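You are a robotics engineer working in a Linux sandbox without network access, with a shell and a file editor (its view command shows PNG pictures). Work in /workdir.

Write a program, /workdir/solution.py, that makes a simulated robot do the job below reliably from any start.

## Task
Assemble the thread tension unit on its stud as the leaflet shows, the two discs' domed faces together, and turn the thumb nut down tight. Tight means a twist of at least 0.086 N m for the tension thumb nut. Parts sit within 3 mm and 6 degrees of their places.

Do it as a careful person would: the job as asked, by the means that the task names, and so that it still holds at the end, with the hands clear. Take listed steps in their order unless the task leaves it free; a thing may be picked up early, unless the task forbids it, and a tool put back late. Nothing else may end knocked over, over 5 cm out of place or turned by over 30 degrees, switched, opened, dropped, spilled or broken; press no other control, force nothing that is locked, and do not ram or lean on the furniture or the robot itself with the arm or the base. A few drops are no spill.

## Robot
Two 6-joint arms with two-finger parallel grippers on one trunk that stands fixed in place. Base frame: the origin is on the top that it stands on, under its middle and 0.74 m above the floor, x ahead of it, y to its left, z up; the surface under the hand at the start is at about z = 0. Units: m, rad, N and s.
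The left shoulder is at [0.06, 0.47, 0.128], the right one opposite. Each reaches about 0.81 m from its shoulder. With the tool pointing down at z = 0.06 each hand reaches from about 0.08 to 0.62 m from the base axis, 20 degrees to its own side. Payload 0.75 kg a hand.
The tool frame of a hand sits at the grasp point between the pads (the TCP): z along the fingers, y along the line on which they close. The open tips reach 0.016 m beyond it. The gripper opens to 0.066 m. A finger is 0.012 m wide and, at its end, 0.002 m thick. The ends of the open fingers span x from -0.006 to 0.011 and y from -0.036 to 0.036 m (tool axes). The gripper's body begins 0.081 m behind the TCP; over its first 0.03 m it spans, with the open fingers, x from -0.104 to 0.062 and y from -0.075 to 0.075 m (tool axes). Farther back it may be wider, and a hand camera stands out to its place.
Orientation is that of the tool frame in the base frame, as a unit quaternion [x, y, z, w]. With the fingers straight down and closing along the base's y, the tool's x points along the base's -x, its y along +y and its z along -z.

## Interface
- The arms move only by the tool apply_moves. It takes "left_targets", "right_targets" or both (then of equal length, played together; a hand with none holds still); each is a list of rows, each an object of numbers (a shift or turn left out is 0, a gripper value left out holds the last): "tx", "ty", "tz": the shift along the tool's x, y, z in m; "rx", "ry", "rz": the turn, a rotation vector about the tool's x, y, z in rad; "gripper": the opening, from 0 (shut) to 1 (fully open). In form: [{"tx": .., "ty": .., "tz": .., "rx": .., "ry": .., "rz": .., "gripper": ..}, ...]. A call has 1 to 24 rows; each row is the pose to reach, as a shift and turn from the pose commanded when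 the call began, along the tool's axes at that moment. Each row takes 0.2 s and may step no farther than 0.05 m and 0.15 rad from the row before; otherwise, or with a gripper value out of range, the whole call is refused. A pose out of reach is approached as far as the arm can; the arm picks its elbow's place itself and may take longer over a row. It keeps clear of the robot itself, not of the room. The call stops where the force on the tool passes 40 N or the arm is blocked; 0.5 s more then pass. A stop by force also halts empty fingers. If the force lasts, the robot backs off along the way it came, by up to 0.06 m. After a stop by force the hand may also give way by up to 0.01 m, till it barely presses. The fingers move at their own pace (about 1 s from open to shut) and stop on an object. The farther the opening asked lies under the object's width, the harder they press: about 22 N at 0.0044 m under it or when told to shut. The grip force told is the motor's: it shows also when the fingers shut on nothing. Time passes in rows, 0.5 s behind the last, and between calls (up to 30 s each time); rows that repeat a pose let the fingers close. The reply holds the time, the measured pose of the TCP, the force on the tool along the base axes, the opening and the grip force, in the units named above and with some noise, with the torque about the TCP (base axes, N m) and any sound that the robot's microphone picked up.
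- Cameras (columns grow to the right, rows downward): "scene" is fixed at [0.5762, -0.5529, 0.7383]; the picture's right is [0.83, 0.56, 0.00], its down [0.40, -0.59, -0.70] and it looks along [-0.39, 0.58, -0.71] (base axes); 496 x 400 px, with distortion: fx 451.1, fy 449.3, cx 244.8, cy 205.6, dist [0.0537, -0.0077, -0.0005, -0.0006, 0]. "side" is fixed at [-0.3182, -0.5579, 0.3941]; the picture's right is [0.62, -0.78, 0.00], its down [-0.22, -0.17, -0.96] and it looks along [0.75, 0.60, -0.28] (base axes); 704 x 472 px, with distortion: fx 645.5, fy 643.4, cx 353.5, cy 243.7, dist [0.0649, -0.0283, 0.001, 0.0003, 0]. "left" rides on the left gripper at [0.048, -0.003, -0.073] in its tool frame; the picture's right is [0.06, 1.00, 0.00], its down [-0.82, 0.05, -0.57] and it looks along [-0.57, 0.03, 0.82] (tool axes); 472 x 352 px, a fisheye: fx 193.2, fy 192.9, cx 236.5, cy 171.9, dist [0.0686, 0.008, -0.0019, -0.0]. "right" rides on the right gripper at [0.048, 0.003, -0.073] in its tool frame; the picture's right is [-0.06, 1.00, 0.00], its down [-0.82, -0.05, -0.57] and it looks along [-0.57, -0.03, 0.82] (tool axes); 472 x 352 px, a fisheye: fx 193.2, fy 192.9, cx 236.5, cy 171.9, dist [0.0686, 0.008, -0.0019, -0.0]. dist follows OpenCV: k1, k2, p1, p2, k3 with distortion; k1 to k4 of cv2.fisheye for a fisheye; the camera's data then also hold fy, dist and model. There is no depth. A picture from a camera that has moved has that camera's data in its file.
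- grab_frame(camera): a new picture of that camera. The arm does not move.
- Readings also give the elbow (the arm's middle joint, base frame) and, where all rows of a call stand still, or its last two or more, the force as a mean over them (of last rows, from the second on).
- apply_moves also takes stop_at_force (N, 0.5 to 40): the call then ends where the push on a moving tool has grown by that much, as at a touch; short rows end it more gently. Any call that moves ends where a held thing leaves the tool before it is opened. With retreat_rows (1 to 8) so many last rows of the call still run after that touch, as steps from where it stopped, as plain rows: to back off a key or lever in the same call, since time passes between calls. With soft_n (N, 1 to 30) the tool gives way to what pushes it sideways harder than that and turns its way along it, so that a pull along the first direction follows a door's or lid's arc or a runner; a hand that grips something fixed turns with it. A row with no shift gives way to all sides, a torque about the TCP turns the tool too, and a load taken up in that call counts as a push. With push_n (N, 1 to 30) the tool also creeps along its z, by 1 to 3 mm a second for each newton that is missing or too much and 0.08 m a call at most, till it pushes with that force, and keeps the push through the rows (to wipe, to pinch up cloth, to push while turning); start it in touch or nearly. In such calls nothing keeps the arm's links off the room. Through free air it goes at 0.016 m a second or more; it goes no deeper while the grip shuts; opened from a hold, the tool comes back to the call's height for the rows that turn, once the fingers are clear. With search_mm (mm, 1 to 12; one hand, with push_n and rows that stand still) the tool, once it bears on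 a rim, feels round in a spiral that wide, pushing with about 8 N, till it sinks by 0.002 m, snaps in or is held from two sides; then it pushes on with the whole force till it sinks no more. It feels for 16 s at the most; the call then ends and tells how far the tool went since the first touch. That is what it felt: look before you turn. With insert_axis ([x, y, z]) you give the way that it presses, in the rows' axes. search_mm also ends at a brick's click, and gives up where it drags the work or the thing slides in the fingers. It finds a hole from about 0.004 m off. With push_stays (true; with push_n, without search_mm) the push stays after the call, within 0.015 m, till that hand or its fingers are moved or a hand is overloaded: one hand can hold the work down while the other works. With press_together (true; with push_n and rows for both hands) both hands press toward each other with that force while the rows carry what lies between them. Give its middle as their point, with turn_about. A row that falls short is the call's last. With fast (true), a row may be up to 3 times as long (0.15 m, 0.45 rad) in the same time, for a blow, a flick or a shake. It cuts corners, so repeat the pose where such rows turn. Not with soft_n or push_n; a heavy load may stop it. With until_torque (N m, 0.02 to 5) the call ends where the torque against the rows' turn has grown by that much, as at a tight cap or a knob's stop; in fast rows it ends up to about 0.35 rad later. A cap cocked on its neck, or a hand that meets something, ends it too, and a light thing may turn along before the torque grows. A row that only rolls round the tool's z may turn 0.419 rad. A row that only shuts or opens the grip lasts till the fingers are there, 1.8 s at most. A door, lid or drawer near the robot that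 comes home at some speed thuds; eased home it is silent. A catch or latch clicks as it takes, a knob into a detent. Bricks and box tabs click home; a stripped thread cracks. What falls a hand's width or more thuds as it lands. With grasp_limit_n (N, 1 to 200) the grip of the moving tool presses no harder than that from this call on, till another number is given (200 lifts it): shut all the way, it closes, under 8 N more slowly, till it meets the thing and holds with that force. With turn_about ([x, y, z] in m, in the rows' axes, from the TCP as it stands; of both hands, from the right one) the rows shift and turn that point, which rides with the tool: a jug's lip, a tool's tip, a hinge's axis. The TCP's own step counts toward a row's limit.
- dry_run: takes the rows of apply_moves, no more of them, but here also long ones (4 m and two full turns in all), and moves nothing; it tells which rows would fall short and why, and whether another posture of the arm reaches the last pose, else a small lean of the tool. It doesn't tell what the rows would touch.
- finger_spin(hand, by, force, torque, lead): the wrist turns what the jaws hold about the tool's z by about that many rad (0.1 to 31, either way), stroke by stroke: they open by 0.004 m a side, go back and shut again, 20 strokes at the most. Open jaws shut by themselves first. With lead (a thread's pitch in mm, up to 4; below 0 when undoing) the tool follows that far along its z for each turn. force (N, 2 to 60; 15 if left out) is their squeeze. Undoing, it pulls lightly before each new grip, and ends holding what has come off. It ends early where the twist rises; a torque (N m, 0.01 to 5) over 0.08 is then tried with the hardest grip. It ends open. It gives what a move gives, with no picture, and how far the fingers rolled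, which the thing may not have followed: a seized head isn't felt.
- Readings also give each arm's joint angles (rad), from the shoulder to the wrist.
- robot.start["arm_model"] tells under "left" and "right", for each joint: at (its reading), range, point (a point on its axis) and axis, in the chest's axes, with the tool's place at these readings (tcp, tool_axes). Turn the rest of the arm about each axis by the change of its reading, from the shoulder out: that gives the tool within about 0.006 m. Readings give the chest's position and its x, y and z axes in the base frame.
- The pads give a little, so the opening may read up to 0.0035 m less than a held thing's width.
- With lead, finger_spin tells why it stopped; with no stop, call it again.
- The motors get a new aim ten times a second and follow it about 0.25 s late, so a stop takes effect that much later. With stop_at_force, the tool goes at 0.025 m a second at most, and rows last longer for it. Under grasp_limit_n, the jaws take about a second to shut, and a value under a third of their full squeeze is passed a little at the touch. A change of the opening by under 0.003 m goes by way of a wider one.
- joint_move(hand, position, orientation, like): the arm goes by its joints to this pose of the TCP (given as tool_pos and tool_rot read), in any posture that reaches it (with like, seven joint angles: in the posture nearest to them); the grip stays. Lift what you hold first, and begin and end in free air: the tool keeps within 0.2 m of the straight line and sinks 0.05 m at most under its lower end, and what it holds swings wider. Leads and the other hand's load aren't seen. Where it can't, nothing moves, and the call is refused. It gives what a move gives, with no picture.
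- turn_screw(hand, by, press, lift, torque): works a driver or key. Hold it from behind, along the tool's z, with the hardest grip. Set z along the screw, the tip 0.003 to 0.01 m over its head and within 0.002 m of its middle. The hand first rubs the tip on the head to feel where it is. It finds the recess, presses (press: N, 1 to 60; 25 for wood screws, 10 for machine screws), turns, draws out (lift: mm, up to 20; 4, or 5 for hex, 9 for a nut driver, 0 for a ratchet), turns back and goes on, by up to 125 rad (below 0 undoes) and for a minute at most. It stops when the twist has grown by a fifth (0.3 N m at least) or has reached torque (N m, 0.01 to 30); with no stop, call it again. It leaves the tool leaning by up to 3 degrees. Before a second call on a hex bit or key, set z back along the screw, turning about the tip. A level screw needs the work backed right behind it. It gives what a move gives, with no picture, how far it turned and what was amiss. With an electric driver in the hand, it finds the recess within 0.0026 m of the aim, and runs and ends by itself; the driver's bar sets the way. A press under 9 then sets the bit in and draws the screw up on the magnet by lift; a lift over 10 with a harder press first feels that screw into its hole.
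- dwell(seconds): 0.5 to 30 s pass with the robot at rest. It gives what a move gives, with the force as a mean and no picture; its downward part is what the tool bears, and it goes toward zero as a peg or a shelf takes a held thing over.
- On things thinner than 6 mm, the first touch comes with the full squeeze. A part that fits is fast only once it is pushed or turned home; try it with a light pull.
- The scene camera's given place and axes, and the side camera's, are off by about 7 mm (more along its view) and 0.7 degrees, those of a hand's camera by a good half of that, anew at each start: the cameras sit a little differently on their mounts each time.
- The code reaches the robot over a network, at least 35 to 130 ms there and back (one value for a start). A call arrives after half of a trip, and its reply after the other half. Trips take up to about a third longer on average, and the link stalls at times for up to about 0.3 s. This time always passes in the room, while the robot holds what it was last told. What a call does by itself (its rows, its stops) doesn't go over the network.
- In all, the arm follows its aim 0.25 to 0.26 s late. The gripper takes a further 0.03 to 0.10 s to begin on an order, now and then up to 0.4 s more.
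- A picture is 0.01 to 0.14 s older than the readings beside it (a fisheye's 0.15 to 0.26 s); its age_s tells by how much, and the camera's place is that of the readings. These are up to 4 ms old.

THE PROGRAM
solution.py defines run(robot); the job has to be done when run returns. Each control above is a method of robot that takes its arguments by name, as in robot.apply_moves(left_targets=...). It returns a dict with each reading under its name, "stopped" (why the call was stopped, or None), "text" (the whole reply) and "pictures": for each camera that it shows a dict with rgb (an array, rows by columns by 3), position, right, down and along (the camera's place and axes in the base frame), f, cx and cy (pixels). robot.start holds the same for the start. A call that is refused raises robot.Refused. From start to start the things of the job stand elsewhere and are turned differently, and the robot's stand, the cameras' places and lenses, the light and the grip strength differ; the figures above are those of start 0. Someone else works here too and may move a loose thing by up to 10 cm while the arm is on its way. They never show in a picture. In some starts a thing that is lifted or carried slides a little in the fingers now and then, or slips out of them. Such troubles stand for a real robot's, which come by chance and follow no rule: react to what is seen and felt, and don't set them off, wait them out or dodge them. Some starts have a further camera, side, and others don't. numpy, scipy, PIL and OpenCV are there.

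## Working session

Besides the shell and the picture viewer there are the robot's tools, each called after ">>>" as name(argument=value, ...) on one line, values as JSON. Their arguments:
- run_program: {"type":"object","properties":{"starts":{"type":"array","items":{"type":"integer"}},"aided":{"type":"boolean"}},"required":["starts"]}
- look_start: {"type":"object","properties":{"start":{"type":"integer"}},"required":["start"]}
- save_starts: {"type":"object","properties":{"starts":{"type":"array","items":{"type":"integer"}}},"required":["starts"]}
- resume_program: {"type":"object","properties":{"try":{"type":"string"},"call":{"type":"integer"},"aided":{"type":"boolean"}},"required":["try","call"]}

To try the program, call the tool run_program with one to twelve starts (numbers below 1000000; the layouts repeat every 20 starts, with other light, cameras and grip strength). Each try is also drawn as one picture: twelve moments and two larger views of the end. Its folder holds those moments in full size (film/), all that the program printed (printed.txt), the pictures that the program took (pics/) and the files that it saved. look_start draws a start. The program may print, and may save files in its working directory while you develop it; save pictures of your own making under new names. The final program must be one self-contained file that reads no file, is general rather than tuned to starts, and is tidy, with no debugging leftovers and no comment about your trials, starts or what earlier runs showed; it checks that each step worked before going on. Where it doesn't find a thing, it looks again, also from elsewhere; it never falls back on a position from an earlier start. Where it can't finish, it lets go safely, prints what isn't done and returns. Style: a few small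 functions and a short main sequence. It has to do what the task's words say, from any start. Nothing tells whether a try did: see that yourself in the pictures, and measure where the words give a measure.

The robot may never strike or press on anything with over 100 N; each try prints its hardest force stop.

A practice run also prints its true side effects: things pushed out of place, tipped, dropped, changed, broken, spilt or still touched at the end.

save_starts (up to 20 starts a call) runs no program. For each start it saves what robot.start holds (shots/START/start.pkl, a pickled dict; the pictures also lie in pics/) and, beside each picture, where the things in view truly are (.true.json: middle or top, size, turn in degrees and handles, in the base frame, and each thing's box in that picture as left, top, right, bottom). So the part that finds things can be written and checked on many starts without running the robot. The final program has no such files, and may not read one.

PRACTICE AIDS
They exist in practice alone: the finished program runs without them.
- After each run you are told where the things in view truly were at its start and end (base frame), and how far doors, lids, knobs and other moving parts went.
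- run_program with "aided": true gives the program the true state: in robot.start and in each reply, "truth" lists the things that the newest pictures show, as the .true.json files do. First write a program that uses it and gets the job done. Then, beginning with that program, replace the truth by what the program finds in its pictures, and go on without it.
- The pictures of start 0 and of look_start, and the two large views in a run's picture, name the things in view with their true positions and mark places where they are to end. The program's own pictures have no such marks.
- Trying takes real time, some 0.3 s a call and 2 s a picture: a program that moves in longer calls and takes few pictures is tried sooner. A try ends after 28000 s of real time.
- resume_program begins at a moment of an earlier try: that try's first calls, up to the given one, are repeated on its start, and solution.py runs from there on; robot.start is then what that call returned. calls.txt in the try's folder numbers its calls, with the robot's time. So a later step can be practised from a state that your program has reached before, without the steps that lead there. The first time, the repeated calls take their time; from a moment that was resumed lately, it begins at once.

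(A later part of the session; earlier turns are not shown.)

```bash
cd /workdir; cat runs/022_start12/trace.txt | cut -c1-170
```

```text
   0 ==  cpu 2 real 2
   2    TEXT right joints allow a turn about the tool's z of: [2.967, -2.967]
   4    TEXT left joints allow a turn about the tool's z of: [3.665, -2.269]
   6    TEXT left joints allow a turn about the tool's z of: [3.84, -2.094]
   8    TEXT left joints allow a turn about the tool's z of: [4.363, -1.745]
  10    TEXT left joints allow a turn about the tool's z of: [2.618, -3.316]
  12    TEXT left joints allow a turn about the tool's z of: [2.269, -3.84]
  14    TEXT left joints allow a turn about the tool's z of: [1.745, -4.189]
  16    TEXT left joints allow a turn about the tool's z of: [2.269, -3.665]
  18    TEXT left joints allow a turn about the tool's z of: [2.967, -2.967]
  19    TEXT right joints allow a turn about the tool's z of: [2.269, -3.665]
  21    TEXT right joints allow a turn about the tool's z of: [2.094, -3.84]
  23    TEXT right joints allow a turn about the tool's z of: [1.745, -4.189]
  25    TEXT right joints allow a turn about the tool's z of: [3.316, -2.618]
  27    TEXT right joints allow a turn about the tool's z of: [3.665, -2.269]
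  29    TEXT right joints allow a turn about the tool's z of: [4.189, -1.745]
  31    TEXT right joints allow a turn about the tool's z of: [3.665, -2.269]
  33    TEXT right joints allow a turn about the tool's z of: [2.967, -2.967]
  34    TEXT left joints allow a turn about the tool's z of: [2.967, -2.967]
  36    TEXT left joints allow a turn about the tool's z of: [2.967, -2.967]
  38    TEXT left joints allow a turn about the tool's z of: [1.571, -4.363]
  40    TEXT left joints allow a turn about the tool's z of: [3.491, -2.443]
  41    TEXT left joints allow a turn about the tool's z of: [4.363, -1.571]
  43    TEXT left joints allow a turn about the tool's z of: [2.967, -2.967]
  44    TEXT left joints allow a turn about the tool's z of: [2.967, -2.967]
  46    TEXT left joints allow a turn about the tool's z of: [2.967, -2.967]
  48    TEXT left joints allow a turn about the tool's z of: [2.967, -2.967]
  49    TEXT right joints allow a turn about the tool's z of: [2.967, -2.967]
  51    TEXT right joints allow a turn about the tool's z of: [1.571, -4.363]
  53    TEXT right joints allow a turn about the tool's z of: [3.491, -2.443]
  54    TEXT right joints allow a turn about the tool's z of: [4.363, -1.571]
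  56    TEXT right joints allow a turn about the tool's z of: [2.967, -2.967]
  58    TEXT right joints allow a turn about the tool's z of: [2.967, -2.967]
  58       miss right [0,0,-5] travel<travel q [1.2,0.9,0.5,0.1,1.7,0.0]
  59 survey: 13 spots; block [254,31,12] y88 t0 T[256,31,64] y88 t0 cpu 19
  59 == spring barrel cpu 19 real 100
  60    TEXT right joints allow a turn about the tool's z of: [2.967, -2.967]
  61    TEXT right joints allow a turn about the tool's z of: [2.967, -2.967]
  62    TEXT left joints allow a turn about the tool's z of: [2.967, -2.967]
  64    TEXT left joints allow a turn about the tool's z of: [1.571, -4.363]
  65    TEXT left joints allow a turn about the tool's z of: [1.222, -4.887]
  67    TEXT left joints allow a turn about the tool's z of: [2.793, -3.316]
  68    TEXT left joints allow a turn about the tool's z of: [4.538, -1.396]
  69    TEXT left joints allow a turn about the tool's z of: [4.887, -1.047]
  70   #27 exam [382,16] spring barrel [380,14,19] t0 T[383,14,21] y122 t0 | sprin 67 0.80; beehi 6 0.48;
  71    TEXT left joints allow a turn about the tool's z of: [3.316, -2.618]
  72    TEXT left joints allow a turn about the tool's z of: [2.967, -2.967]
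  72   pick left x0 lean 0 turn -60 tool t0
  74    TEXT left joints allow a turn about the tool's z of: [2.967, -2.967]
  75    TEXT left joints allow a turn about the tool's z of: [2.967, -2.967]
  77    TEXT left joints allow a turn about the tool's z of: [2.967, -2.967]
  78    TEXT left joints allow a turn about the tool's z of: [2.967, -2.967]
  80    TEXT left joints allow a turn about the tool's z of: [2.967, -2.967] > #30 w24.8
  81    TEXT left joints allow a turn about the tool's z of: [2.967, -2.967]
  81       miss left [0,0,-7] pick<advance q [-0.9,1.0,0.7,-0.0,1.5,0.1]
  82    #31 advance [3.0,-0.0,16.1] sw-0 s79 w24.8 at t1 T[383,14,39] y122 t1
  83    TEXT left joints allow a turn about the tool's z of: [2.618, -3.491]
  84    #32 fit    [3.0,-0.0,16.0] sw-1 s73 rel[0.8,-1.3,136.1] t1 Trel[1,-1,136] t1
  85    TEXT left joints allow a turn about the tool's z of: [2.618, -3.316]
  86    TEXT left joints allow a turn about the tool's z of: [2.618, -3.316]
  87    TEXT left joints allow a turn about the tool's z of: [2.618, -3.491]
  88    TEXT left joints allow a turn about the tool's z of: [2.618, -3.316]
  89    #33 thread [3.0,0.0,16.0] sw-1 s65 rel[0.3,-0.1,108.7] t1 Trel[0,0,109] t0
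  90    TEXT left joints allow a turn about the tool's z of: [2.618, -3.491]
  91    TEXT left joints allow a turn about the tool's z of: [2.618, -3.316]
  92    TEXT left joints allow a turn about the tool's z of: [2.618, -3.316] ~1
  93    #34 sink   [3.0,0.0,16.0] sw-1 s75 rel[-0.5,-0.1,98.7] t1 Trel[-1,0,99] t1
  94    TEXT left joints allow a turn about the tool's z of: [2.618, -3.316]
  95    TEXT left joints allow a turn about the tool's z of: [2.618, -3.316]
  96    TEXT left joints allow a turn about the tool's z of: [2.618, -3.491]
  97    TEXT left joints allow a turn about the tool's z of: [3.142, -2.793]
  99    TEXT left joints allow a turn about the tool's z of: [3.142, -2.793]
 100    TEXT left joints allow a turn about the tool's z of: [1.92, -4.189]
 101    TEXT left joints allow a turn about the tool's z of: [1.745, -4.189]
 102   #36 SEAT 28 0.72 best 49 0.82 [1,0,32] y-0 t3 Trel[0,0,31] t0 want 31 T[256,31,64] y88 t0
 102 == check spring cpu 28 real 164
 103    TEXT left joints allow a turn about the tool's z of: [1.92, -4.189]
 104    TEXT left joints allow a turn about the tool's z of: [2.967, -2.967]
 106    TEXT left joints allow a turn about the tool's z of: [1.571, -4.538]
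 107    TEXT left joints allow a turn about the tool's z of: [0.873, -5.061]
 109    TEXT left joints allow a turn about the tool's z of: [2.618, -3.491]
 110    TEXT left joints allow a turn about the tool's z of: [4.363, -1.571]
 111    TEXT left joints allow a turn about the tool's z of: [5.236, -0.698]
 112   #39 exam [264,206] check spring [273,205,25] t0 T[274,205,25] y0 t0 | check 36 0.68; upper -9 0.32;
 113    TEXT left joints allow a turn about the tool's z of: [3.142, -2.793]
 114    TEXT left joints allow a turn about the tool's z of: [0.873, -5.061]
 115    TEXT left joints allow a turn about the tool's z of: [0.873, -5.236]
 115   pick left x0 lean 0 turn 180 tool t0
 117    TEXT left joints allow a turn about the tool's z of: [0.873, -5.061]
 119    TEXT left joints allow a turn about the tool's z of: [0.873, -5.061]
 120    TEXT left joints allow a turn about the tool's z of: [0.873, -5.061]
 121    TEXT left joints allow a turn about the tool's z of: [0.873, -5.061]
 122    TEXT left joints allow a turn about the tool's z of: [0.873, -5.061]
 123    TEXT left joints allow a turn about the tool's z of: [0.873, -5.061]
 125    TEXT left joints allow a turn about the tool's z of: [0.873, -5.061] > #42 w14.6
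 126    TEXT left joints allow a turn about the tool's z of: [0.873, -5.061]
 127    #43 advance [3.0,0.0,17.1] sw0 s69 w14.6 at t0 T[275,204,50] y1 t0
 128    TEXT left joints allow a turn about the tool's z of: [2.618, -3.316]
 129    TEXT left joints allow a turn about the tool's z of: [2.618, -3.316]
 130    #44 fit    [3.0,0.0,17.0] sw0 s70 rel[-1.2,-0.2,139.8] t0 y-0 Trel[-1,0,140] t1 y-3
 131    TEXT left joints allow a turn about the tool's z of: [2.618, -3.316]
 132    #45 thread [3.0,0.1,16.9] sw-0 s73 rel[0.5,0.1,111.0] t0 y-1 Trel[1,0,111] t1 y-3
 133    TEXT left joints allow a turn about the tool's z of: [2.618, -3.316]
 134    TEXT left joints allow a turn about the tool's z of: [2.618, -3.316]
 135    #46 sink   [3.0,0.1,16.9] sw1 s65 rel[0.3,0.5,99.7] t0 y1 Trel[0,1,99] t1 y-2
 136    TEXT left joints allow a turn about the tool's z of: [2.618, -3.316]
 137    TEXT left joints allow a turn about the tool's z of: [2.618, -3.316]
 138    TEXT left joints allow a turn about the tool's z of: [2.618, -3.316]
 139    TEXT left joints allow a turn about the tool's z of: [2.618, -3.316]
 140    TEXT left joints allow a turn about the tool's z of: [2.618, -3.316] ~0
 141    #47 sink   [3.2,0.0,16.8] sw-1 s63 rel[1.0,0.9,88.8] t3 y-1 Trel[1,1,89] t3 y-3
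 142    TEXT left joints allow a turn about the tool's z of: [2.618, -3.316]
 143    TEXT left joints allow a turn about the tool's z of: [2.618, -3.316]
 144    TEXT left joints allow a turn about the tool's z of: [2.618, -3.316]
 145    TEXT left joints allow a turn about the tool's z of: [2.618, -3.316]
 146    TEXT left joints allow a turn about the tool's z of: [2.618, -3.316]
 147    TEXT left joints allow a turn about the tool's z of: [2.618, -3.316]
 148    TEXT left joints allow a turn about the tool's z of: [2.618, -3.316] ~2
 149    #48 sink   [3.3,0.1,16.7] sw-2 s69 rel[-0.1,-0.0,78.2] t5 y-1 Trel[0,0,78] t3 y-3
 150    TEXT left joints allow a turn about the tool's z of: [2.618, -3.316]
 151    TEXT left joints allow a turn about the tool's z of: [2.618, -3.316]
 152    #49 sink   [3.2,0.1,16.7] sw-1 s68 rel[-0.8,-0.2,68.9] t5 y-1 Trel[-1,0,69] t4 y-2
 153    TEXT left joints allow a turn about the tool's z of: [2.618, -3.316]
 154    TEXT left joints allow a turn about the tool's z of: [2.618, -3.316]
 155    TEXT left joints allow a turn about the tool's z of: [2.618, -3.316]
 156    TEXT left joints allow a turn about the tool's z of: [2.618, -3.316] ~-1
 157    #50 sink   [3.1,0.1,16.6] sw-1 s65 rel[0.8,1.1,59.6] t6 y-0 Trel[0,1,60] t5 y-2
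 158    TEXT left joints allow a turn about the tool's z of: [2.618, -3.316]
 159    TEXT left joints allow a turn about the tool's z of: [2.618, -3.316]
 160    TEXT left joints allow a turn about the tool's z of: [2.618, -3.316]
 161    TEXT left joints allow a turn about the tool's z of: [2.618, -3.316]
 162    TEXT left joints allow a turn about the tool's z of: [2.618, -3.316]
 163    #51 thread [3.0,0.1,16.6] sw0 s57 rel[0.6,0.1,56.8] t1 y-0 Trel[0,1,56] t1 y-2
 164    TEXT left joints allow a turn about the tool's z of: [2.618, -3.316]
 165    TEXT left joints allow a turn about the tool's z of: [2.618, -3.316]
 166    TEXT left joints allow a turn about the tool's z of: [2.618, -3.316]
 167    TEXT left joints allow a turn about the tool's z of: [2.618, -3.316]
 168    TEXT left joints allow a turn about the tool's z of: [2.618, -3.316]
 169    TEXT left joints allow a turn about the tool's z of: [2.618, -3.316]
 170    TEXT left joints allow a turn about the tool's z of: [2.618, -3.316]
 171    TEXT left joints allow a turn about the tool's z of: [2.618, -3.316] ~1
 172    #52 sink   [2.9,0.1,16.7] sw3 s64 rel[0.3,0.5,47.9] t2 y-1 Trel[0,1,47] t2 y-1
 173    TEXT left joints allow a turn about the tool's z of: [2.618, -3.316]
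 174    TEXT left joints allow a turn about the tool's z of: [2.618, -3.316]
 175    TEXT left joints allow a turn about the tool's z of: [4.189, -1.745]
 176    TEXT left joints allow a turn about the tool's z of: [4.189, -1.745]
 178    TEXT left joints allow a turn about the tool's z of: [4.189, -1.745]
 179    TEXT left joints allow a turn about the tool's z of: [2.618, -3.316]
 180    TEXT left joints allow a turn about the tool's z of: [1.745, -4.189]
 181   #54 SEAT 24 0.67 best 27 0.70 [0,1,41] y-1 t2 Trel[0,1,41] t0 y-1 want 41 T[256,31,64] y88 t0
 181 == thread guard cpu 62 real 297
 182    TEXT left joints allow a turn about the tool's z of: [1.92, -4.189]
 183    TEXT left joints allow a turn about the tool's z of: [2.967, -2.967]
 184    TEXT left joints allow a turn about the tool's z of: [2.967, -2.967]
 186    TEXT left joints allow a turn about the tool's z of: [1.571, -4.363]
 187    TEXT left joints allow a turn about the tool's z of: [0.873, -5.061]
 189    TEXT left joints allow a turn about the tool's z of: [2.443, -3.491]
 190    TEXT left joints allow a turn about the tool's z of: [4.363, -1.571]
 191    TEXT left joints allow a turn about the tool's z of: [5.061, -0.873]
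 192   #57 exam [410,292] thread guard [409,288,17] t0 T[410,288,19] y-124 t0 | threa 83 0.84; lower 31 0.65;
 193    TEXT left joints allow a turn about the tool's z of: [3.316, -2.793]
 194    TEXT left joints allow a turn about the tool's z of: [1.396, -4.538]
 195    TEXT left joints allow a turn about the tool's z of: [1.396, -4.538]
 195   pick left x28.7 lean 0 turn -0 tool t0
 197    TEXT left joints allow a turn about the tool's z of: [1.396, -4.538]
 199    TEXT left joints allow a turn about the tool's z of: [1.396, -4.538]
 200    TEXT left joints allow a turn about the tool's z of: [1.396, -4.538]
 201    TEXT left joints allow a turn about the tool's z of: [1.396, -4.538]
 203    TEXT left joints allow a turn about the tool's z of: [1.396, -4.538] > #60 w11.2
 204    TEXT left joints allow a turn about the tool's z of: [1.396, -4.538]
 205    #61 advance [32.3,-0.2,17.1] sw0 s82 w11.2 at t0 T[411,287,43] y-123 t0
 206    TEXT left joints allow a turn about the tool's z of: [3.316, -2.618]
 207    TEXT left joints allow a turn about the tool's z of: [5.585, -0.349]
 208    TEXT left joints allow a turn about the tool's z of: [5.585, -0.349]
 209    #62 fit    [32.3,-0.1,17.0] sw0 s79 rel[0.7,1.0,137.0] t0 y-0 Trel[0,1,138] t0 y0
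 210    TEXT left joints allow a turn about the tool's z of: [5.585, -0.349]
 211    #63 thread [32.3,-0.0,17.1] sw0 s86 rel[1.0,1.1,111.0] t0 y-0 Trel[0,1,112] t0 y0
 212    TEXT left joints allow a turn about the tool's z of: [5.76, -0.349]
 213    TEXT left joints allow a turn about the tool's z of: [5.585, -0.349]
 214    TEXT left joints allow a turn about the tool's z of: [5.76, -0.349]
 215    TEXT left joints allow a turn about the tool's z of: [5.76, -0.349] ~2
 216    TEXT left joints allow a turn about the tool's z of: [5.76, -0.349] ~-1
 217    #64 sink   [32.3,-0.0,16.6] sw-1 s88 rel[-0.1,-0.1,98.5] t0 y0 Trel[-1,0,98] t1 y1
 218    TEXT left joints allow a turn about the tool's z of: [5.76, -0.349]
 219    TEXT left joints allow a turn about the tool's z of: [5.76, -0.349] ~4
 220    TEXT left joints allow a turn about the tool's z of: [5.76, -0.349] ~0
 221    #65 sink   [32.5,-0.0,15.6] sw-2 s79 rel[-0.0,-0.4,88.8] t1 y1 Trel[-1,0,88] t1 y0
 222    TEXT left joints allow a turn about the tool's z of: [5.585, -0.349]
 223    TEXT left joints allow a turn about the tool's z of: [5.585, -0.349]
 224    TEXT left joints allow a turn about the tool's z of: [5.585, -0.349]
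 225    TEXT left joints allow a turn about the tool's z of: [5.585, -0.349]
 226    TEXT left joints allow a turn about the tool's z of: [5.585, -0.349]
 227    #66 sink   [32.4,0.0,15.7] sw-2 s81 rel[0.1,0.1,79.1] t1 y-1 Trel[-1,0,80] t1 y-1
< truncated lines 195-397 >
...456    TEXT right joints allow a turn about the tool's z of: [5.236, -0.698]
 457   #124 exam [268,-300] stop washer [268,-300,22] t0 T[265,-300,23] y-90 t0 | stop  33 0.76; thumb -13 0.29;
 458    TEXT right joints allow a turn about the tool's z of: [3.665, -2.443]
 459    TEXT right joints allow a turn about the tool's z of: [3.142, -2.967]
 459   pick right x0 lean 0 turn 45 tool t0
 461    TEXT right joints allow a turn about the tool's z of: [3.142, -2.967]
 463    TEXT right joints allow a turn about the tool's z of: [3.142, -2.967]
 465    TEXT right joints allow a turn about the tool's z of: [3.142, -2.967] > #127 w16.7
 466    TEXT right joints allow a turn about the tool's z of: [3.142, -2.967]
 467    #128 advance [3.0,-0.0,13.3] sw0 s89 w16.7 at t0 T[266,-299,48] y-90 t0
 468    TEXT right joints allow a turn about the tool's z of: [3.316, -2.793]
 469    #129 fit    [3.0,0.0,13.2] sw0 s83 rel[1.1,1.6,141.1] t0 Trel[1,1,141] t0
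 470    TEXT right joints allow a turn about the tool's z of: [3.316, -2.793]
 472    TEXT right joints allow a turn about the tool's z of: [3.316, -2.793]
 473    TEXT right joints allow a turn about the tool's z of: [3.316, -2.793]
 474    TEXT right joints allow a turn about the tool's z of: [3.316, -2.793]
 476    TEXT right joints allow a turn about the tool's z of: [3.316, -2.793]
 477    #130 thread [3.0,-0.0,13.2] sw0 s87 rel[1.1,0.3,110.5] t0 Trel[1,0,111] t0
 478    TEXT right joints allow a turn about the tool's z of: [3.316, -2.793]
 479    TEXT right joints allow a turn about the tool's z of: [3.316, -2.793]
 480    TEXT right joints allow a turn about the tool's z of: [3.316, -2.793]
 481    TEXT right joints allow a turn about the tool's z of: [3.316, -2.793]
 482    TEXT right joints allow a turn about the tool's z of: [3.316, -2.793]
 483    TEXT right joints allow a turn about the tool's z of: [3.316, -2.793]
 484    TEXT right joints allow a turn about the tool's z of: [3.316, -2.793]
 485    TEXT right joints allow a turn about the tool's z of: [3.316, -2.793] ~0
 486    #131 sink   [3.0,0.0,13.2] sw1 s85 rel[0.5,-0.7,98.4] t2 Trel[0,-1,99] t2
 487    TEXT right joints allow a turn about the tool's z of: [3.316, -2.793]
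 488    TEXT right joints allow a turn about the tool's z of: [3.316, -2.793]
 489    TEXT right joints allow a turn about the tool's z of: [3.316, -2.793]
 490    TEXT right joints allow a turn about the tool's z of: [4.014, -1.92]
 492    TEXT right joints allow a turn about the tool's z of: [4.014, -1.92]
 493    TEXT right joints allow a turn about the tool's z of: [2.618, -3.316]
 494    TEXT right joints allow a turn about the tool's z of: [1.92, -4.189]
 495   #133 SEAT 20 0.78 best 21 0.80 [0,0,76] y0 t3 Trel[0,0,77] t0 want 77 T[256,31,64] y88 t0
 495 == numbered dial cpu 141 real 820
 496    TEXT right joints allow a turn about the tool's z of: [1.92, -4.014]
 497    TEXT right joints allow a turn about the tool's z of: [2.967, -2.967]
 498    TEXT right joints allow a turn about the tool's z of: [2.967, -2.967]
 500    TEXT right joints allow a turn about the tool's z of: [1.571, -4.363]
 501    TEXT right joints allow a turn about the tool's z of: [0.873, -5.061]
 503    TEXT right joints allow a turn about the tool's z of: [2.443, -3.491]
 504    TEXT right joints allow a turn about the tool's z of: [4.363, -1.571]
 505    TEXT right joints allow a turn about the tool's z of: [5.061, -0.873]
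 506   #136 exam [356,-158] numbered dial [356,-159,17] t0 T[355,-160,18] y-90 t0 | numbe 68 0.78; thumb -20 0.23;
 507    TEXT right joints allow a turn about the tool's z of: [3.491, -2.443]
 508    TEXT right joints allow a turn about the tool's z of: [2.967, -2.967]
 508   pick right x0 lean 0 turn 45 tool t0
 510    TEXT right joints allow a turn about the tool's z of: [2.967, -2.967]
 512    TEXT right joints allow a turn about the tool's z of: [2.967, -2.967]
 513    TEXT right joints allow a turn about the tool's z of: [2.967, -2.967]
 515    TEXT right joints allow a turn about the tool's z of: [2.967, -2.967] > #139 w33.7
 516    TEXT right joints allow a turn about the tool's z of: [2.967, -2.967]
 517    #140 advance [3.6,0.0,17.1] sw-0 s81 w33.7 at t1 T[355,-160,41] y-90 t0
 518    TEXT right joints allow a turn about the tool's z of: [3.316, -2.793]
 518       miss right [-1,0,6] travel<travel q [1.2,0.9,0.4,0.1,1.8,-0.2]
 519    #141 fit    [3.6,0.0,17.2] sw-0 s76 rel[0.2,1.3,144.3] t0 Trel[0,1,144] t1
 520    TEXT right joints allow a turn about the tool's z of: [3.316, -2.793]
 520       miss right [-1,0,-5] arrive<thread q [1.2,0.9,0.6,0.1,1.7,-0.3]
 522    TEXT right joints allow a turn about the tool's z of: [3.316, -2.793]
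 522       miss right [-1,0,-6] arrive<thread q [1.2,0.9,0.6,0.1,1.7,-0.2]
 524    TEXT right joints allow a turn about the tool's z of: [3.316, -2.793]
 526    TEXT right joints allow a turn about the tool's z of: [3.316, -2.793]
 527    TEXT right joints allow a turn about the tool's z of: [3.316, -2.793]
 528    #142 thread [3.6,-0.0,17.2] sw-1 s72 rel[0.2,0.3,109.0] t0 Trel[0,0,109] t0
 529    TEXT right joints allow a turn about the tool's z of: [3.316, -2.793]
 530    #143 sink   [3.6,0.0,17.3] sw-1 s76 rel[-0.3,-0.2,100.1] t1 Trel[0,0,100] t1
 531    TEXT right joints allow a turn about the tool's z of: [3.142, -2.793]
 532    TEXT right joints allow a turn about the tool's z of: [3.142, -2.793]
 533    TEXT right joints allow a turn about the tool's z of: [3.142, -2.793]
 534    TEXT right joints allow a turn about the tool's z of: [4.014, -1.92]
 534       miss right [1,-3,-6] travel<travel q [1.0,0.7,1.1,0.5,1.2,-1.1]
 536    TEXT right joints allow a turn about the tool's z of: [4.014, -1.92]
 537    TEXT right joints allow a turn about the tool's z of: [2.618, -3.316]
 538    TEXT right joints allow a turn about the tool's z of: [1.92, -4.014]
 539   #145 SEAT 65 0.88 best 61 0.84 [0,0,81] y-1 t0 Trel[0,0,81] t0 want 81 T[256,31,64] y88 t0
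 539 == thumb nut cpu 150 real 885
 540    TEXT right joints allow a turn about the tool's z of: [1.92, -4.014]
 541    TEXT right joints allow a turn about the tool's z of: [2.967, -2.967]
 542    TEXT right joints allow a turn about the tool's z of: [2.967, -2.967]
 544    TEXT right joints allow a turn about the tool's z of: [1.571, -4.363]
 545    TEXT right joints allow a turn about the tool's z of: [1.047, -4.887]
 547    TEXT right joints allow a turn about the tool's z of: [2.618, -3.316]
 548    TEXT right joints allow a turn about the tool's z of: [4.363, -1.571]
 549    TEXT right joints allow a turn about the tool's z of: [4.887, -1.047]
 550   #148 exam [370,-36] thumb nut [369,-38,19] t0 T[371,-40,19] y105 t0 | thumb 50 0.76;
 551    TEXT right joints allow a turn about the tool's z of: [3.316, -2.618]
 552    TEXT right joints allow a turn about the tool's z of: [3.142, -2.967]
 552   pick right x0 lean 0 turn 60 tool t0
 554    TEXT right joints allow a turn about the tool's z of: [3.142, -2.967]
 556    TEXT right joints allow a turn about the tool's z of: [3.142, -2.967]
 557    TEXT right joints allow a turn about the tool's z of: [3.142, -2.967]
 558    TEXT right joints allow a turn about the tool's z of: [3.142, -2.967]
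 559    TEXT right joints allow a turn about the tool's z of: [3.142, -2.967]
 560    TEXT right joints allow a turn about the tool's z of: [3.142, -2.967]
 562    TEXT right joints allow a turn about the tool's z of: [3.142, -2.967] > #151 w23.6
 563    TEXT right joints allow a turn about the tool's z of: [3.142, -2.967]
 564    #152 advance [2.7,0.1,17.8] sw0 s74 w23.6 at t1 T[370,-40,39] y104 t0
 565    TEXT right joints allow a turn about the tool's z of: [3.316, -2.618]
 566    #153 fit    [2.7,0.1,17.7] sw0 s79 rel[-0.7,-0.5,141.5] t1 Trel[-1,-1,142] t1
 567    TEXT right joints allow a turn about the tool's z of: [3.316, -2.618]
 567       miss right [-1,-2,-6] arrive<thread q [1.2,0.9,0.6,0.1,1.7,-0.3]
 569    TEXT right joints allow a turn about the tool's z of: [3.316, -2.618]
 570    #154 thread [2.7,0.1,17.6] sw0 s77 rel[0.5,0.5,110.9] t0 Trel[1,0,110] t0
 571    TEXT right joints allow a turn about the tool's z of: [3.316, -2.618]
 572    TEXT right joints allow a turn about the tool's z of: [3.316, -2.618]
 573    TEXT right joints allow a turn about the tool's z of: [3.316, -2.618]
 574    TEXT right joints allow a turn about the tool's z of: [3.316, -2.618]
 575    TEXT right joints allow a turn about the tool's z of: [3.316, -2.618]
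 576    TEXT right joints allow a turn about the tool's z of: [3.316, -2.618]
 577    TEXT right joints allow a turn about the tool's z of: [3.316, -2.618]
 578    TEXT right joints allow a turn about the tool's z of: [3.316, -2.618] ~5
 579    #155 sink   [2.6,0.1,17.5] sw2 s77 rel[-0.2,0.3,99.4] t0 Trel[0,0,100] t0
 580    TEXT right joints allow a turn about the tool's z of: [3.316, -2.618]
 581    TEXT right joints allow a turn about the tool's z of: [3.316, -2.618]
 582    TEXT right joints allow a turn about the tool's z of: [2.967, -2.967]
 583    TEXT left joints allow a turn about the tool's z of: [5.061, -0.873]
 584    TEXT left joints allow a turn about the tool's z of: [5.76, -0.175]
 585   #156 nut z 100.4 s75 Trel[0,0,100] t0 T[256,31,64] y88 t0
 586    TEXT left joints allow a turn about the tool's z of: [5.76, -0.175]
 587    TEXT left joints allow a turn about the tool's z of: [5.76, -0.175]
 588    TEXT left joints allow a turn about the tool's z of: [0.349, -5.585]
 589    TEXT left joints allow a turn about the tool's z of: [0.349, -5.585]
 590    TEXT left joints allow a turn about the tool's z of: [5.76, -0.349]
 591   #157 nut z 99.6 s73 Trel[0,0,98] t0 T[256,31,64] y88 t0
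 592    TEXT left joints allow a turn about the tool's z of: [5.76, -0.175]
 593    TEXT left joints allow a turn about the tool's z of: [5.76, -0.175]
 594    TEXT left joints allow a turn about the tool's z of: [5.76, -0.175]
 595    TEXT left joints allow a turn about the tool's z of: [0.349, -5.585]
 596    TEXT left joints allow a turn about the tool's z of: [0.349, -5.585]
 597    TEXT left joints allow a turn about the tool's z of: [5.76, -0.349]
 598   #158 nut z 99.2 s76 Trel[0,0,98] t0 T[256,31,64] y88 t0
 599    TEXT left joints allow a turn about the tool's z of: [5.76, -0.175]
 600    TEXT left joints allow a turn about the tool's z of: [5.76, -0.175]
 601    TEXT left joints allow a turn about the tool's z of: [0.349, -5.585]
 602    TEXT left joints allow a turn about the tool's z of: [0.349, -5.585]
 603    TEXT left joints allow a turn about the tool's z of: [5.76, -0.349]
 604   #159 nut z 97.9 s72 Trel[0,0,96] t0 T[256,31,64] y88 t0
 605    TEXT left joints allow a turn about the tool's z of: [5.76, -0.175]
 606    TEXT left joints allow a turn about the tool's z of: [5.76, -0.175]
 607    TEXT left joints allow a turn about the tool's z of: [5.76, -0.175]
 608    TEXT left joints allow a turn about the tool's z of: [5.76, -0.175]
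 609    TEXT left joints allow a turn about the tool's z of: [0.349, -5.585]
 610    TEXT left joints allow a turn about the tool's z of: [0.349, -5.585]
 611    TEXT left joints allow a turn about the tool's z of: [5.76, -0.349]
 612   #160 nut z 97.4 s77 Trel[0,0,96] t0 T[256,32,64] y88 t0
 613    TEXT left joints allow a turn about the tool's z of: [5.76, -0.175]
 614    TEXT left joints allow a turn about the tool's z of: [5.76, -0.175]
 615    TEXT left joints allow a turn about the tool's z of: [5.76, -0.175]
 616    TEXT left joints allow a turn about the tool's z of: [5.76, -0.175]
 619    TEXT left joints allow a turn about the tool's z of: [4.712, -1.396]
 620    TEXT left joints allow a turn about the tool's z of: [5.76, -0.349]
 620   stop
 621   #161 nut z 96.8 s74 Trel[0,0,96] t0 T[255,32,64] y88 t0
 622    TEXT left joints allow a turn about the tool's z of: [5.76, -0.175]
 623    TEXT left joints allow a turn about the tool's z of: [5.76, -0.175]
 624    TEXT left joints allow a turn about the tool's z of: [0.349, -5.585]
 625    TEXT left joints allow a turn about the tool's z of: [0.349, -5.585]
 626    TEXT left joints allow a turn about the tool's z of: [5.76, -0.349]
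 627   #162 nut z 96.3 s74 Trel[0,0,94] t0 T[255,32,64] y87 t0
 628    TEXT left joints allow a turn about the tool's z of: [5.76, -0.175]
 629    TEXT left joints allow a turn about the tool's z of: [5.76, -0.175]
 630    TEXT left joints allow a turn about the tool's z of: [0.349, -5.585]
 631    TEXT left joints allow a turn about the tool's z of: [0.349, -5.585]
 632    TEXT left joints allow a turn about the tool's z of: [5.76, -0.349]
 633   #163 nut z 95.0 s74 Trel[0,0,94] t0 T[255,32,64] y87 t0
 634    TEXT left joints allow a turn about the tool's z of: [5.76, -0.175]
 635    TEXT left joints allow a turn about the tool's z of: [5.76, -0.175]
 638    TEXT left joints allow a turn about the tool's z of: [1.047, -5.061]
 639    TEXT left joints allow a turn about the tool's z of: [5.76, -0.349]
 639   stop
 640   #164 nut z 94.4 s73 Trel[0,0,94] t0 T[255,32,64] y87 t0
 641    TEXT left joints allow a turn about the tool's z of: [5.236, -0.698]
 642    TEXT left joints allow a turn about the tool's z of: [5.236, -0.698]
 643    TEXT left joints allow a turn about the tool's z of: [5.236, -0.698]
 644    TEXT left joints allow a turn about the tool's z of: [5.236, -0.698]
 645    TEXT left joints allow a turn about the tool's z of: [5.236, -0.698]
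 646    TEXT left joints allow a turn about the tool's z of: [5.236, -0.698]
 647    TEXT left joints allow a turn about the tool's z of: [5.061, -0.873]
 648    TEXT left joints allow a turn about the tool's z of: [5.061, -0.873]
 649    TEXT left joints allow a turn about the tool's z of: [4.887, -1.047]
 650    TEXT left joints allow a turn about the tool's z of: [4.887, -1.047]
 650   twist 0.137
 651    TEXT left joints allow a turn about the tool's z of: [5.236, -0.698]
 652    TEXT left joints allow a turn about the tool's z of: [5.236, -0.698]
 653    TEXT left joints allow a turn about the tool's z of: [5.236, -0.698]
 654    TEXT left joints allow a turn about the tool's z of: [5.236, -0.698]
 655    TEXT left joints allow a turn about the tool's z of: [5.236, -0.698]
 656    TEXT left joints allow a turn about the tool's z of: [5.236, -0.698]
 657    TEXT left joints allow a turn about the tool's z of: [5.061, -0.873]
 658    TEXT left joints allow a turn about the tool's z of: [5.061, -1.047]
 659    TEXT left joints allow a turn about the tool's z of: [4.887, -1.047]
 660    TEXT left joints allow a turn about the tool's z of: [4.887, -1.047]
 660   twist 0.203
 660 !! The tension unit is assembled and the thumb nut is tight.
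 661    TEXT left joints allow a turn about the tool's z of: [4.887, -1.047]
 662    TEXT left joints allow a turn about the tool's z of: [3.316, -2.793]
 663    TEXT left joints allow a turn about the tool's z of: [2.967, -2.967]
 663 end cpu 157 real 1216
```

```bash
cd /workdir; sed -n '/== check/,$p' runs/022_start2/trace.txt | cut -c1-170
```

```text
  98 == check spring cpu 28 real 160
  99    TEXT left joints allow a turn about the tool's z of: [1.92, -4.014]
 100    TEXT left joints allow a turn about the tool's z of: [2.967, -2.967]
 102    TEXT left joints allow a turn about the tool's z of: [1.571, -4.363]
 103    TEXT left joints allow a turn about the tool's z of: [0.873, -5.061]
 105    TEXT left joints allow a turn about the tool's z of: [2.618, -3.491]
 106    TEXT left joints allow a turn about the tool's z of: [4.363, -1.571]
 107    TEXT left joints allow a turn about the tool's z of: [5.236, -0.698]
 108   #39 exam [256,204] check spring [266,205,25] t0 T[274,205,25] y0 t0 | check 35 0.67; lower -13 0.29;
 109    TEXT left joints allow a turn about the tool's z of: [3.142, -2.793]
 110    TEXT left joints allow a turn about the tool's z of: [1.396, -4.712]
 111    TEXT left joints allow a turn about the tool's z of: [1.396, -4.712]
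 111   pick left x0 lean 0 turn -150 tool t0
 113    TEXT left joints allow a turn about the tool's z of: [1.396, -4.712]
 115    TEXT left joints allow a turn about the tool's z of: [1.396, -4.712]
 116    TEXT left joints allow a turn about the tool's z of: [1.396, -4.712]
 117    TEXT left joints allow a turn about the tool's z of: [1.396, -4.712]
 118    TEXT left joints allow a turn about the tool's z of: [1.396, -4.712]
 119    TEXT left joints allow a turn about the tool's z of: [1.396, -4.712]
 121    TEXT left joints allow a turn about the tool's z of: [1.396, -4.712] > #42 w15.9
 122    TEXT left joints allow a turn about the tool's z of: [1.396, -4.712]
 123    #43 advance [3.5,-0.1,15.9] sw1 s60 w14.8 at t1 T[275,206,48] y3 t0
 124    TEXT left joints allow a turn about the tool's z of: [0.175, -5.76]
 125    #44 fit    [3.5,-0.1,16.0] sw1 s75 rel[0.6,0.7,140.9] t0 y1 Trel[1,1,141] t1 y2
 126    TEXT left joints allow a turn about the tool's z of: [0.175, -5.76]
 128    TEXT left joints allow a turn about the tool's z of: [0.175, -5.76]
 129    TEXT left joints allow a turn about the tool's z of: [0.175, -5.76]
 130    TEXT left joints allow a turn about the tool's z of: [0.175, -5.76]
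 131    TEXT left joints allow a turn about the tool's z of: [0.175, -5.76]
 132    #45 thread [3.5,-0.1,15.9] sw1 s77 rel[0.3,-0.1,107.6] t6 y0 Trel[0,0,108] t7 y1
 133    TEXT left joints allow a turn about the tool's z of: [0.175, -5.934]
 134    TEXT left joints allow a turn about the tool's z of: [0.175, -5.934]
 135    #46 sink   [3.5,-0.0,15.8] sw1 s77 rel[-0.2,-0.3,99.8] t5 y0 Trel[0,0,101] t6 y0
 136    TEXT left joints allow a turn about the tool's z of: [0.175, -5.934]
 137    TEXT left joints allow a turn about the tool's z of: [0.175, -5.934]
 138    TEXT left joints allow a turn about the tool's z of: [0.175, -5.934]
 139    TEXT left joints allow a turn about the tool's z of: [0.175, -5.934]
 140    TEXT left joints allow a turn about the tool's z of: [0.175, -5.934]
 141    TEXT left joints allow a turn about the tool's z of: [0.175, -5.934]
 142    TEXT left joints allow a turn about the tool's z of: [0.175, -5.934]
 143    TEXT left joints allow a turn about the tool's z of: [0.175, -5.934] ~-1
 144    #47 sink   [3.5,0.0,15.8] sw1 s75 rel[-1.3,-0.5,88.1] t3 y-0 Trel[-1,-1,88] t4 y0
 145    TEXT left joints allow a turn about the tool's z of: [0.175, -5.934]
 146    TEXT left joints allow a turn about the tool's z of: [0.175, -5.934]
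 147    TEXT left joints allow a turn about the tool's z of: [0.175, -5.934]
 148    TEXT left joints allow a turn about the tool's z of: [0.175, -5.934]
 149    TEXT left joints allow a turn about the tool's z of: [0.175, -5.934]
 150    TEXT left joints allow a turn about the tool's z of: [0.175, -5.934]
 151    TEXT left joints allow a turn about the tool's z of: [0.175, -5.934]
 152    #48 sink   [3.5,0.0,15.7] sw1 s76 rel[0.9,-0.2,78.2] t3 y0 Trel[1,0,78] t4 y0
 153    TEXT left joints allow a turn about the tool's z of: [0.175, -5.934]
 154    TEXT left joints allow a turn about the tool's z of: [0.175, -5.934]
 155    TEXT left joints allow a turn about the tool's z of: [0.175, -5.934]
 156    TEXT left joints allow a turn about the tool's z of: [0.175, -5.934]
 157    TEXT left joints allow a turn about the tool's z of: [0.175, -5.934]
 158    #49 sink   [3.6,0.0,15.7] sw1 s72 rel[-0.4,-0.5,67.4] t2 y-1 Trel[0,-1,67] t2 y0
 159    TEXT left joints allow a turn about the tool's z of: [0.175, -5.76]
 160    TEXT left joints allow a turn about the tool's z of: [0.175, -5.934]
 161    TEXT left joints allow a turn about the tool's z of: [0.175, -5.76]
 162    TEXT left joints allow a turn about the tool's z of: [0.175, -5.934]
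 163    TEXT left joints allow a turn about the tool's z of: [0.175, -5.934]
 164    TEXT left joints allow a turn about the tool's z of: [0.175, -5.934]
 165    TEXT left joints allow a turn about the tool's z of: [0.175, -5.934]
 166    TEXT left joints allow a turn about the tool's z of: [0.175, -5.934] ~1
 167    #50 sink   [3.7,0.1,15.6] sw1 s73 rel[-0.8,-0.8,59.5] t1 y-1 Trel[-1,-1,59] t1 y0
 167 !! Trying again: the check spring has swung too far in the fingers.
 168    #51 advance [3.7,0.1,15.6] sw1 s72 rel[-0.8,-0.7,59.4] t1 y-1 Trel[-1,-1,59] t1 y0
 169    TEXT left joints allow a turn about the tool's z of: [0.175, -5.934]
 170    TEXT left joints allow a turn about the tool's z of: [1.92, -4.014]
 171    TEXT left joints allow a turn about the tool's z of: [2.443, -3.665]
 172    TEXT left joints allow a turn about the tool's z of: [2.443, -3.665]
 173    TEXT left joints allow a turn about the tool's z of: [2.443, -3.665]
 174    TEXT left joints allow a turn about the tool's z of: [2.443, -3.665]
 175    TEXT left joints allow a turn about the tool's z of: [2.443, -3.665]
 175       miss left [0,1,-5] put_down<advance q [-1.0,0.8,1.0,-0.0,1.3,0.6]
 175   put down [352,46,12] y60 t0
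 176    TEXT left joints allow a turn about the tool's z of: [2.443, -3.491]
 176   pick left x0 lean 0 turn -150 tool t0
 178    TEXT left joints allow a turn about the tool's z of: [2.443, -3.491]
 180    TEXT left joints allow a turn about the tool's z of: [2.443, -3.491]
 181    TEXT left joints allow a turn about the tool's z of: [2.443, -3.491]
 182    TEXT left joints allow a turn about the tool's z of: [2.443, -3.491]
 183    TEXT left joints allow a turn about the tool's z of: [2.443, -3.491]
 185    TEXT left joints allow a turn about the tool's z of: [2.443, -3.491] > #54 w14.6
 186    TEXT left joints allow a turn about the tool's z of: [2.443, -3.491]
 186       miss left [0,1,-6] pick<advance q [-0.9,0.8,1.0,-0.0,1.3,0.5]
 187    #55 advance [3.5,0.0,16.8] sw0 s65 w14.6 at t0 T[365,55,35] y61 t0
 188    TEXT left joints allow a turn about the tool's z of: [0.349, -5.585]
 189    TEXT left joints allow a turn about the tool's z of: [0.175, -5.76]
 190    #56 fit    [3.5,0.0,16.8] sw0 s72 rel[0.4,-0.8,136.4] t1 y0 Trel[1,-1,136] t0 y0
 191    TEXT left joints allow a turn about the tool's z of: [0.175, -5.76]
 192    #57 thread [3.5,0.0,16.8] sw0 s72 rel[-0.1,-0.3,108.7] t0 y-0 Trel[0,-1,108] t0 y0
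 193    TEXT left joints allow a turn about the tool's z of: [0.175, -5.76]
 194    TEXT left joints allow a turn about the tool's z of: [0.175, -5.76]
 195    TEXT left joints allow a turn about the tool's z of: [0.175, -5.76]
 196    TEXT left joints allow a turn about the tool's z of: [0.175, -5.76]
 197    #58 sink   [3.6,0.0,16.8] sw0 s77 rel[-0.7,0.7,100.8] t1 y-0 Trel[-1,0,100] t1 y0
 198    TEXT left joints allow a turn about the tool's z of: [0.175, -5.76]
 199    TEXT left joints allow a turn about the tool's z of: [0.175, -5.76]
 200    TEXT left joints allow a turn about the tool's z of: [0.175, -5.76]
 201    TEXT left joints allow a turn about the tool's z of: [0.175, -5.76]
 202    TEXT left joints allow a turn about the tool's z of: [0.175, -5.76]
 203    #59 sink   [3.6,0.0,16.7] sw-0 s79 rel[0.0,0.1,91.6] t1 y0 Trel[0,0,91] t1 y0
 204    TEXT left joints allow a turn about the tool's z of: [0.175, -5.76]
 205    TEXT left joints allow a turn about the tool's z of: [0.175, -5.76] ~1
 206    #60 sink   [3.5,0.1,16.7] sw0 s77 rel[0.1,-0.4,81.1] t3 y-0 Trel[0,0,80] t2 y0
 207    TEXT left joints allow a turn about the tool's z of: [0.175, -5.76]
 208    TEXT left joints allow a turn about the tool's z of: [0.175, -5.76]
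 209    TEXT left joints allow a turn about the tool's z of: [0.175, -5.76]
 210    TEXT left joints allow a turn about the tool's z of: [0.175, -5.76]
 211    TEXT left joints allow a turn about the tool's z of: [0.175, -5.76]
 212    TEXT left joints allow a turn about the tool's z of: [0.175, -5.76]
 213    TEXT left joints allow a turn about the tool's z of: [0.175, -5.76] ~2
 214    #61 sink   [3.5,0.0,16.7] sw1 s76 rel[0.3,-0.5,69.7] t4 y-1 Trel[1,-1,68] t3 y0
 215    TEXT left joints allow a turn about the tool's z of: [0.175, -5.76]
 216    TEXT left joints allow a turn about the tool's z of: [0.175, -5.76]
 217    TEXT left joints allow a turn about the tool's z of: [0.175, -5.76]
 218    TEXT left joints allow a turn about the tool's z of: [0.175, -5.76]
 219    TEXT left joints allow a turn about the tool's z of: [0.175, -5.76]
 220    TEXT left joints allow a turn about the tool's z of: [0.175, -5.76]
 221    TEXT left joints allow a turn about the tool's z of: [0.175, -5.76]
 222    TEXT left joints allow a turn about the tool's z of: [0.175, -5.76] ~2
 223    #62 sink   [3.5,0.0,16.8] sw1 s66 rel[-0.8,-0.2,60.1] t5 y-0 Trel[-1,0,59] t4 y0
 224    TEXT left joints allow a turn about the tool's z of: [0.175, -5.76]
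 226    TEXT left joints allow a turn about the tool's z of: [0.175, -5.76]
 227    #63 thread [3.9,-0.0,16.6] sw-4 s75 rel[0.0,1.5,57.3] t5 y-0 Trel[-1,1,57] t5 y0
 228    TEXT left joints allow a turn about the tool's z of: [0.175, -5.76]
 229    TEXT left joints allow a turn about the tool's z of: [0.175, -5.76]
 230    TEXT left joints allow a turn about the tool's z of: [0.175, -5.76]
 231    TEXT left joints allow a turn about the tool's z of: [0.175, -5.76]
 232    TEXT left joints allow a turn about the tool's z of: [0.175, -5.76] ~0
 233    #64 sink   [4.0,-0.0,16.6] sw-4 s72 rel[-0.1,0.8,47.9] t4 y-0 Trel[-1,0,48] t4 y0
 234    TEXT left joints allow a turn about the tool's z of: [0.175, -5.76]
 235    TEXT left joints allow a turn about the tool's z of: [0.175, -5.76]
 236    TEXT left joints allow a turn about the tool's z of: [2.269, -3.665]
 237    TEXT left joints allow a turn about the tool's z of: [4.189, -1.745]
 239    TEXT left joints allow a turn about the tool's z of: [4.189, -1.745]
 240    TEXT left joints allow a turn about the tool's z of: [2.618, -3.316]
 241    TEXT left joints allow a turn about the tool's z of: [1.92, -4.189]
 242   #66 SEAT 31 0.77 best 32 0.77 [0,1,42] y-0 t0 Trel[0,0,41] t0 y0 want 41 T[268,15,64] y-79 t0
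 242 == thread guard cpu 75 real 378
 243    TEXT left joints allow a turn about the tool's z of: [1.92, -4.014]
 244    TEXT left joints allow a turn about the tool's z of: [1.92, -4.014]
 246    TEXT left joints allow a turn about the tool's z of: [0.349, -5.76]
 247    TEXT left joints allow a turn about the tool's z of: [0.175, -5.76]
 249    TEXT left joints allow a turn about the tool's z of: [1.92, -4.014]
 250    TEXT left joints allow a turn about the tool's z of: [4.014, -1.92]
 251    TEXT left joints allow a turn about the tool's z of: [5.411, -0.698]
 252   #69 exam [234,356] thread guard [230,355,18] t0 T[237,355,19] y-163 t0 | threa 85 0.83; lower 39 0.71;
 253    TEXT left joints allow a turn about the tool's z of: [5.061, -0.873]
 253   pick left x0 lean 20 turn -150 tool t20
 255    TEXT left joints allow a turn about the tool's z of: [5.061, -0.873]
 257    TEXT left joints allow a turn about the tool's z of: [5.061, -0.873]
 258    TEXT left joints allow a turn about the tool's z of: [5.061, -0.873]
 259    TEXT left joints allow a turn about the tool's z of: [5.061, -0.873]
 260    TEXT left joints allow a turn about the tool's z of: [5.061, -0.873]
 261    TEXT left joints allow a turn about the tool's z of: [5.061, -0.873]
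 263    TEXT left joints allow a turn about the tool's z of: [5.061, -0.873]
 264    TEXT left joints allow a turn about the tool's z of: [5.061, -0.873]
 265    TEXT left joints allow a turn about the tool's z of: [5.061, -0.873]
 265 !! Trying again: the fingers did not get hold of the thread guard.
 266    TEXT left joints allow a turn about the tool's z of: [5.061, -0.873]
 266   pick left x0 lean 20 turn -150 tool t20
 268    TEXT left joints allow a turn about the tool's z of: [5.061, -0.873]
 270    TEXT left joints allow a turn about the tool's z of: [5.061, -0.873]
 272    TEXT left joints allow a turn about the tool's z of: [5.061, -0.873]
 273    TEXT left joints allow a turn about the tool's z of: [5.061, -0.873]
 274    TEXT left joints allow a turn about the tool's z of: [5.061, -0.873]
 274 !! Trying again: the fingers did not get hold of the thread guard.
 275    TEXT left joints allow a turn about the tool's z of: [5.061, -0.873]
 275   pick left x0 lean 20 turn -150 tool t20
 276 !! Trying again: the thread guard is not where it was.
 277    TEXT left joints allow a turn about the tool's z of: [3.665, -2.269]
 278    TEXT left joints allow a turn about the tool's z of: [3.665, -2.269]
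 280    TEXT left joints allow a turn about the tool's z of: [4.014, -2.094]
 282    TEXT left joints allow a turn about the tool's z of: [4.363, -1.571]
 284    TEXT left joints allow a turn about the tool's z of: [2.618, -3.316]
 286    TEXT left joints allow a turn about the tool's z of: [2.269, -3.665]
 288    TEXT left joints allow a turn about the tool's z of: [1.92, -4.014]
 290    TEXT left joints allow a turn about the tool's z of: [2.269, -3.665]
 292    TEXT left joints allow a turn about the tool's z of: [2.967, -2.967]
 293    TEXT right joints allow a turn about the tool's z of: [2.269, -3.665]
 295    TEXT right joints allow a turn about the tool's z of: [2.094, -3.84]
 297    TEXT right joints allow a turn about the tool's z of: [1.745, -4.189]
 299    TEXT right joints allow a turn about the tool's z of: [3.316, -2.618]
 301    TEXT right joints allow a turn about the tool's z of: [3.84, -2.269]
 303    TEXT right joints allow a turn about the tool's z of: [4.189, -1.745]
 305    TEXT right joints allow a turn about the tool's z of: [3.665, -2.269]
 306 survey: 13 spots; block [257,15,12] y-79 t0 T[268,15,64] y-79 t0 cpu 91
 307    TEXT right joints allow a turn about the tool's z of: [2.967, -2.967]
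 308    TEXT left joints allow a turn about the tool's z of: [4.712, -1.396]
 309    TEXT left joints allow a turn about the tool's z of: [5.061, -1.047]
 311    TEXT left joints allow a turn about the tool's z of: [3.316, -2.793]
 312    TEXT left joints allow a turn about the tool's z of: [1.396, -4.712]
 313    TEXT left joints allow a turn about the tool's z of: [0.698, -5.236]
 315    TEXT left joints allow a turn about the tool's z of: [2.443, -3.491]
 316    TEXT left joints allow a turn about the tool's z of: [4.189, -1.745]
 317    TEXT left joints allow a turn about the tool's z of: [5.411, -0.698]
 318   #93 exam [238,372] thread guard [232,369,18] t0 T[240,369,19] y-156 t0 | threa 73 0.76; lower 21 0.57;
 319    TEXT left joints allow a turn about the tool's z of: [5.411, -0.698]
 319   pick left x0 lean 30 turn -150 tool t30
 321    TEXT left joints allow a turn about the tool's z of: [5.411, -0.524]
 323    TEXT left joints allow a turn about the tool's z of: [5.411, -0.524]
 324    TEXT left joints allow a turn about the tool's z of: [5.411, -0.524]
 325    TEXT left joints allow a turn about the tool's z of: [5.411, -0.524]
 326    TEXT left joints allow a turn about the tool's z of: [5.411, -0.524]
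 327    TEXT left joints allow a turn about the tool's z of: [5.411, -0.524]
 329    TEXT left joints allow a turn about the tool's z of: [5.411, -0.524]
 330    TEXT left joints allow a turn about the tool's z of: [5.411, -0.524]
 331    TEXT left joints allow a turn about the tool's z of: [5.411, -0.698]
 331 !! Trying again: the fingers did not get hold of the thread guard.
 332    TEXT left joints allow a turn about the tool's z of: [5.411, -0.698]
 332   pick left x0 lean 30 turn -150 tool t30
 334    TEXT left joints allow a turn about the tool's z of: [5.411, -0.524]
 336    TEXT left joints allow a turn about the tool's z of: [5.411, -0.524]
 337    TEXT left joints allow a turn about the tool's z of: [5.411, -0.524]
 338    TEXT left joints allow a turn about the tool's z of: [5.411, -0.524]
 339    TEXT left joints allow a turn about the tool's z of: [5.411, -0.524]
 340    TEXT left joints allow a turn about the tool's z of: [5.411, -0.524]
 342    TEXT left joints allow a turn about the tool's z of: [5.411, -0.524]
 343    TEXT left joints allow a turn about the tool's z of: [5.411, -0.524]
 344    TEXT left joints allow a turn about the tool's z of: [5.411, -0.698]
 344 !! Trying again: the fingers did not get hold of the thread guard.
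 345    TEXT left joints allow a turn about the tool's z of: [5.411, -0.524]
 345   pick left x0 lean 30 turn -150 tool t30
 347    TEXT left joints allow a turn about the tool's z of: [5.411, -0.524]
 349    TEXT left joints allow a turn about the tool's z of: [5.411, -0.524]
 350    TEXT left joints allow a turn about the tool's z of: [5.411, -0.524]
 351    TEXT left joints allow a turn about the tool's z of: [5.411, -0.524]
 352    TEXT left joints allow a turn about the tool's z of: [5.411, -0.524]
 353    TEXT left joints allow a turn about the tool's z of: [5.411, -0.524]
 355    TEXT left joints allow a turn about the tool's z of: [5.411, -0.524]
 356    TEXT left joints allow a turn about the tool's z of: [5.411, -0.524]
 357    TEXT left joints allow a turn about the tool's z of: [5.411, -0.698]
 357 !! Trying again: the fingers did not get hold of the thread guard.
 358    TEXT left joints allow a turn about the tool's z of: [5.411, -0.524]
 358   pick left x0 lean 30 turn -150 tool t30
 360    TEXT left joints allow a turn about the tool's z of: [5.411, -0.524]
 362    TEXT left joints allow a turn about the tool's z of: [5.411, -0.524]
 363    TEXT left joints allow a turn about the tool's z of: [5.411, -0.524]
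 364    TEXT left joints allow a turn about the tool's z of: [5.411, -0.524]
 365    TEXT left joints allow a turn about the tool's z of: [5.411, -0.524]
 366    TEXT left joints allow a turn about the tool's z of: [5.411, -0.524]
 368    TEXT left joints allow a turn about the tool's z of: [5.411, -0.524]
 369    TEXT left joints allow a turn about the tool's z of: [5.411, -0.524]
 370    TEXT left joints allow a turn about the tool's z of: [5.411, -0.524]
 370 !! Trying again: the fingers did not get hold of the thread guard.
 371    TEXT left joints allow a turn about the tool's z of: [5.411, -0.524]
 371   pick left x0 lean 30 turn -150 tool t30
 373    TEXT left joints allow a turn about the tool's z of: [5.411, -0.524]
 375    TEXT left joints allow a turn about the tool's z of: [5.411, -0.524]
 376    TEXT left joints allow a turn about the tool's z of: [5.411, -0.524]
 377    TEXT left joints allow a turn about the tool's z of: [5.411, -0.524]
 378    TEXT left joints allow a turn about the tool's z of: [5.411, -0.524]
 379    TEXT left joints allow a turn about the tool's z of: [5.411, -0.524]
 381    TEXT left joints allow a turn about the tool's z of: [5.411, -0.524]
 382    TEXT left joints allow a turn about the tool's z of: [5.411, -0.524]
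 383    TEXT left joints allow a turn about the tool's z of: [5.411, -0.524]
 383 !! Giving up, as the fingers did not get hold of the thread guard. Not done: thread guard, lower disc, upper disc, release washer, beehive spring, stop washer, numbe
 384    TEXT left joints allow a turn about the tool's z of: [4.014, -2.094]
 385    TEXT left joints allow a turn about the tool's z of: [2.967, -2.967]
 385 end cpu 105 real 612
```

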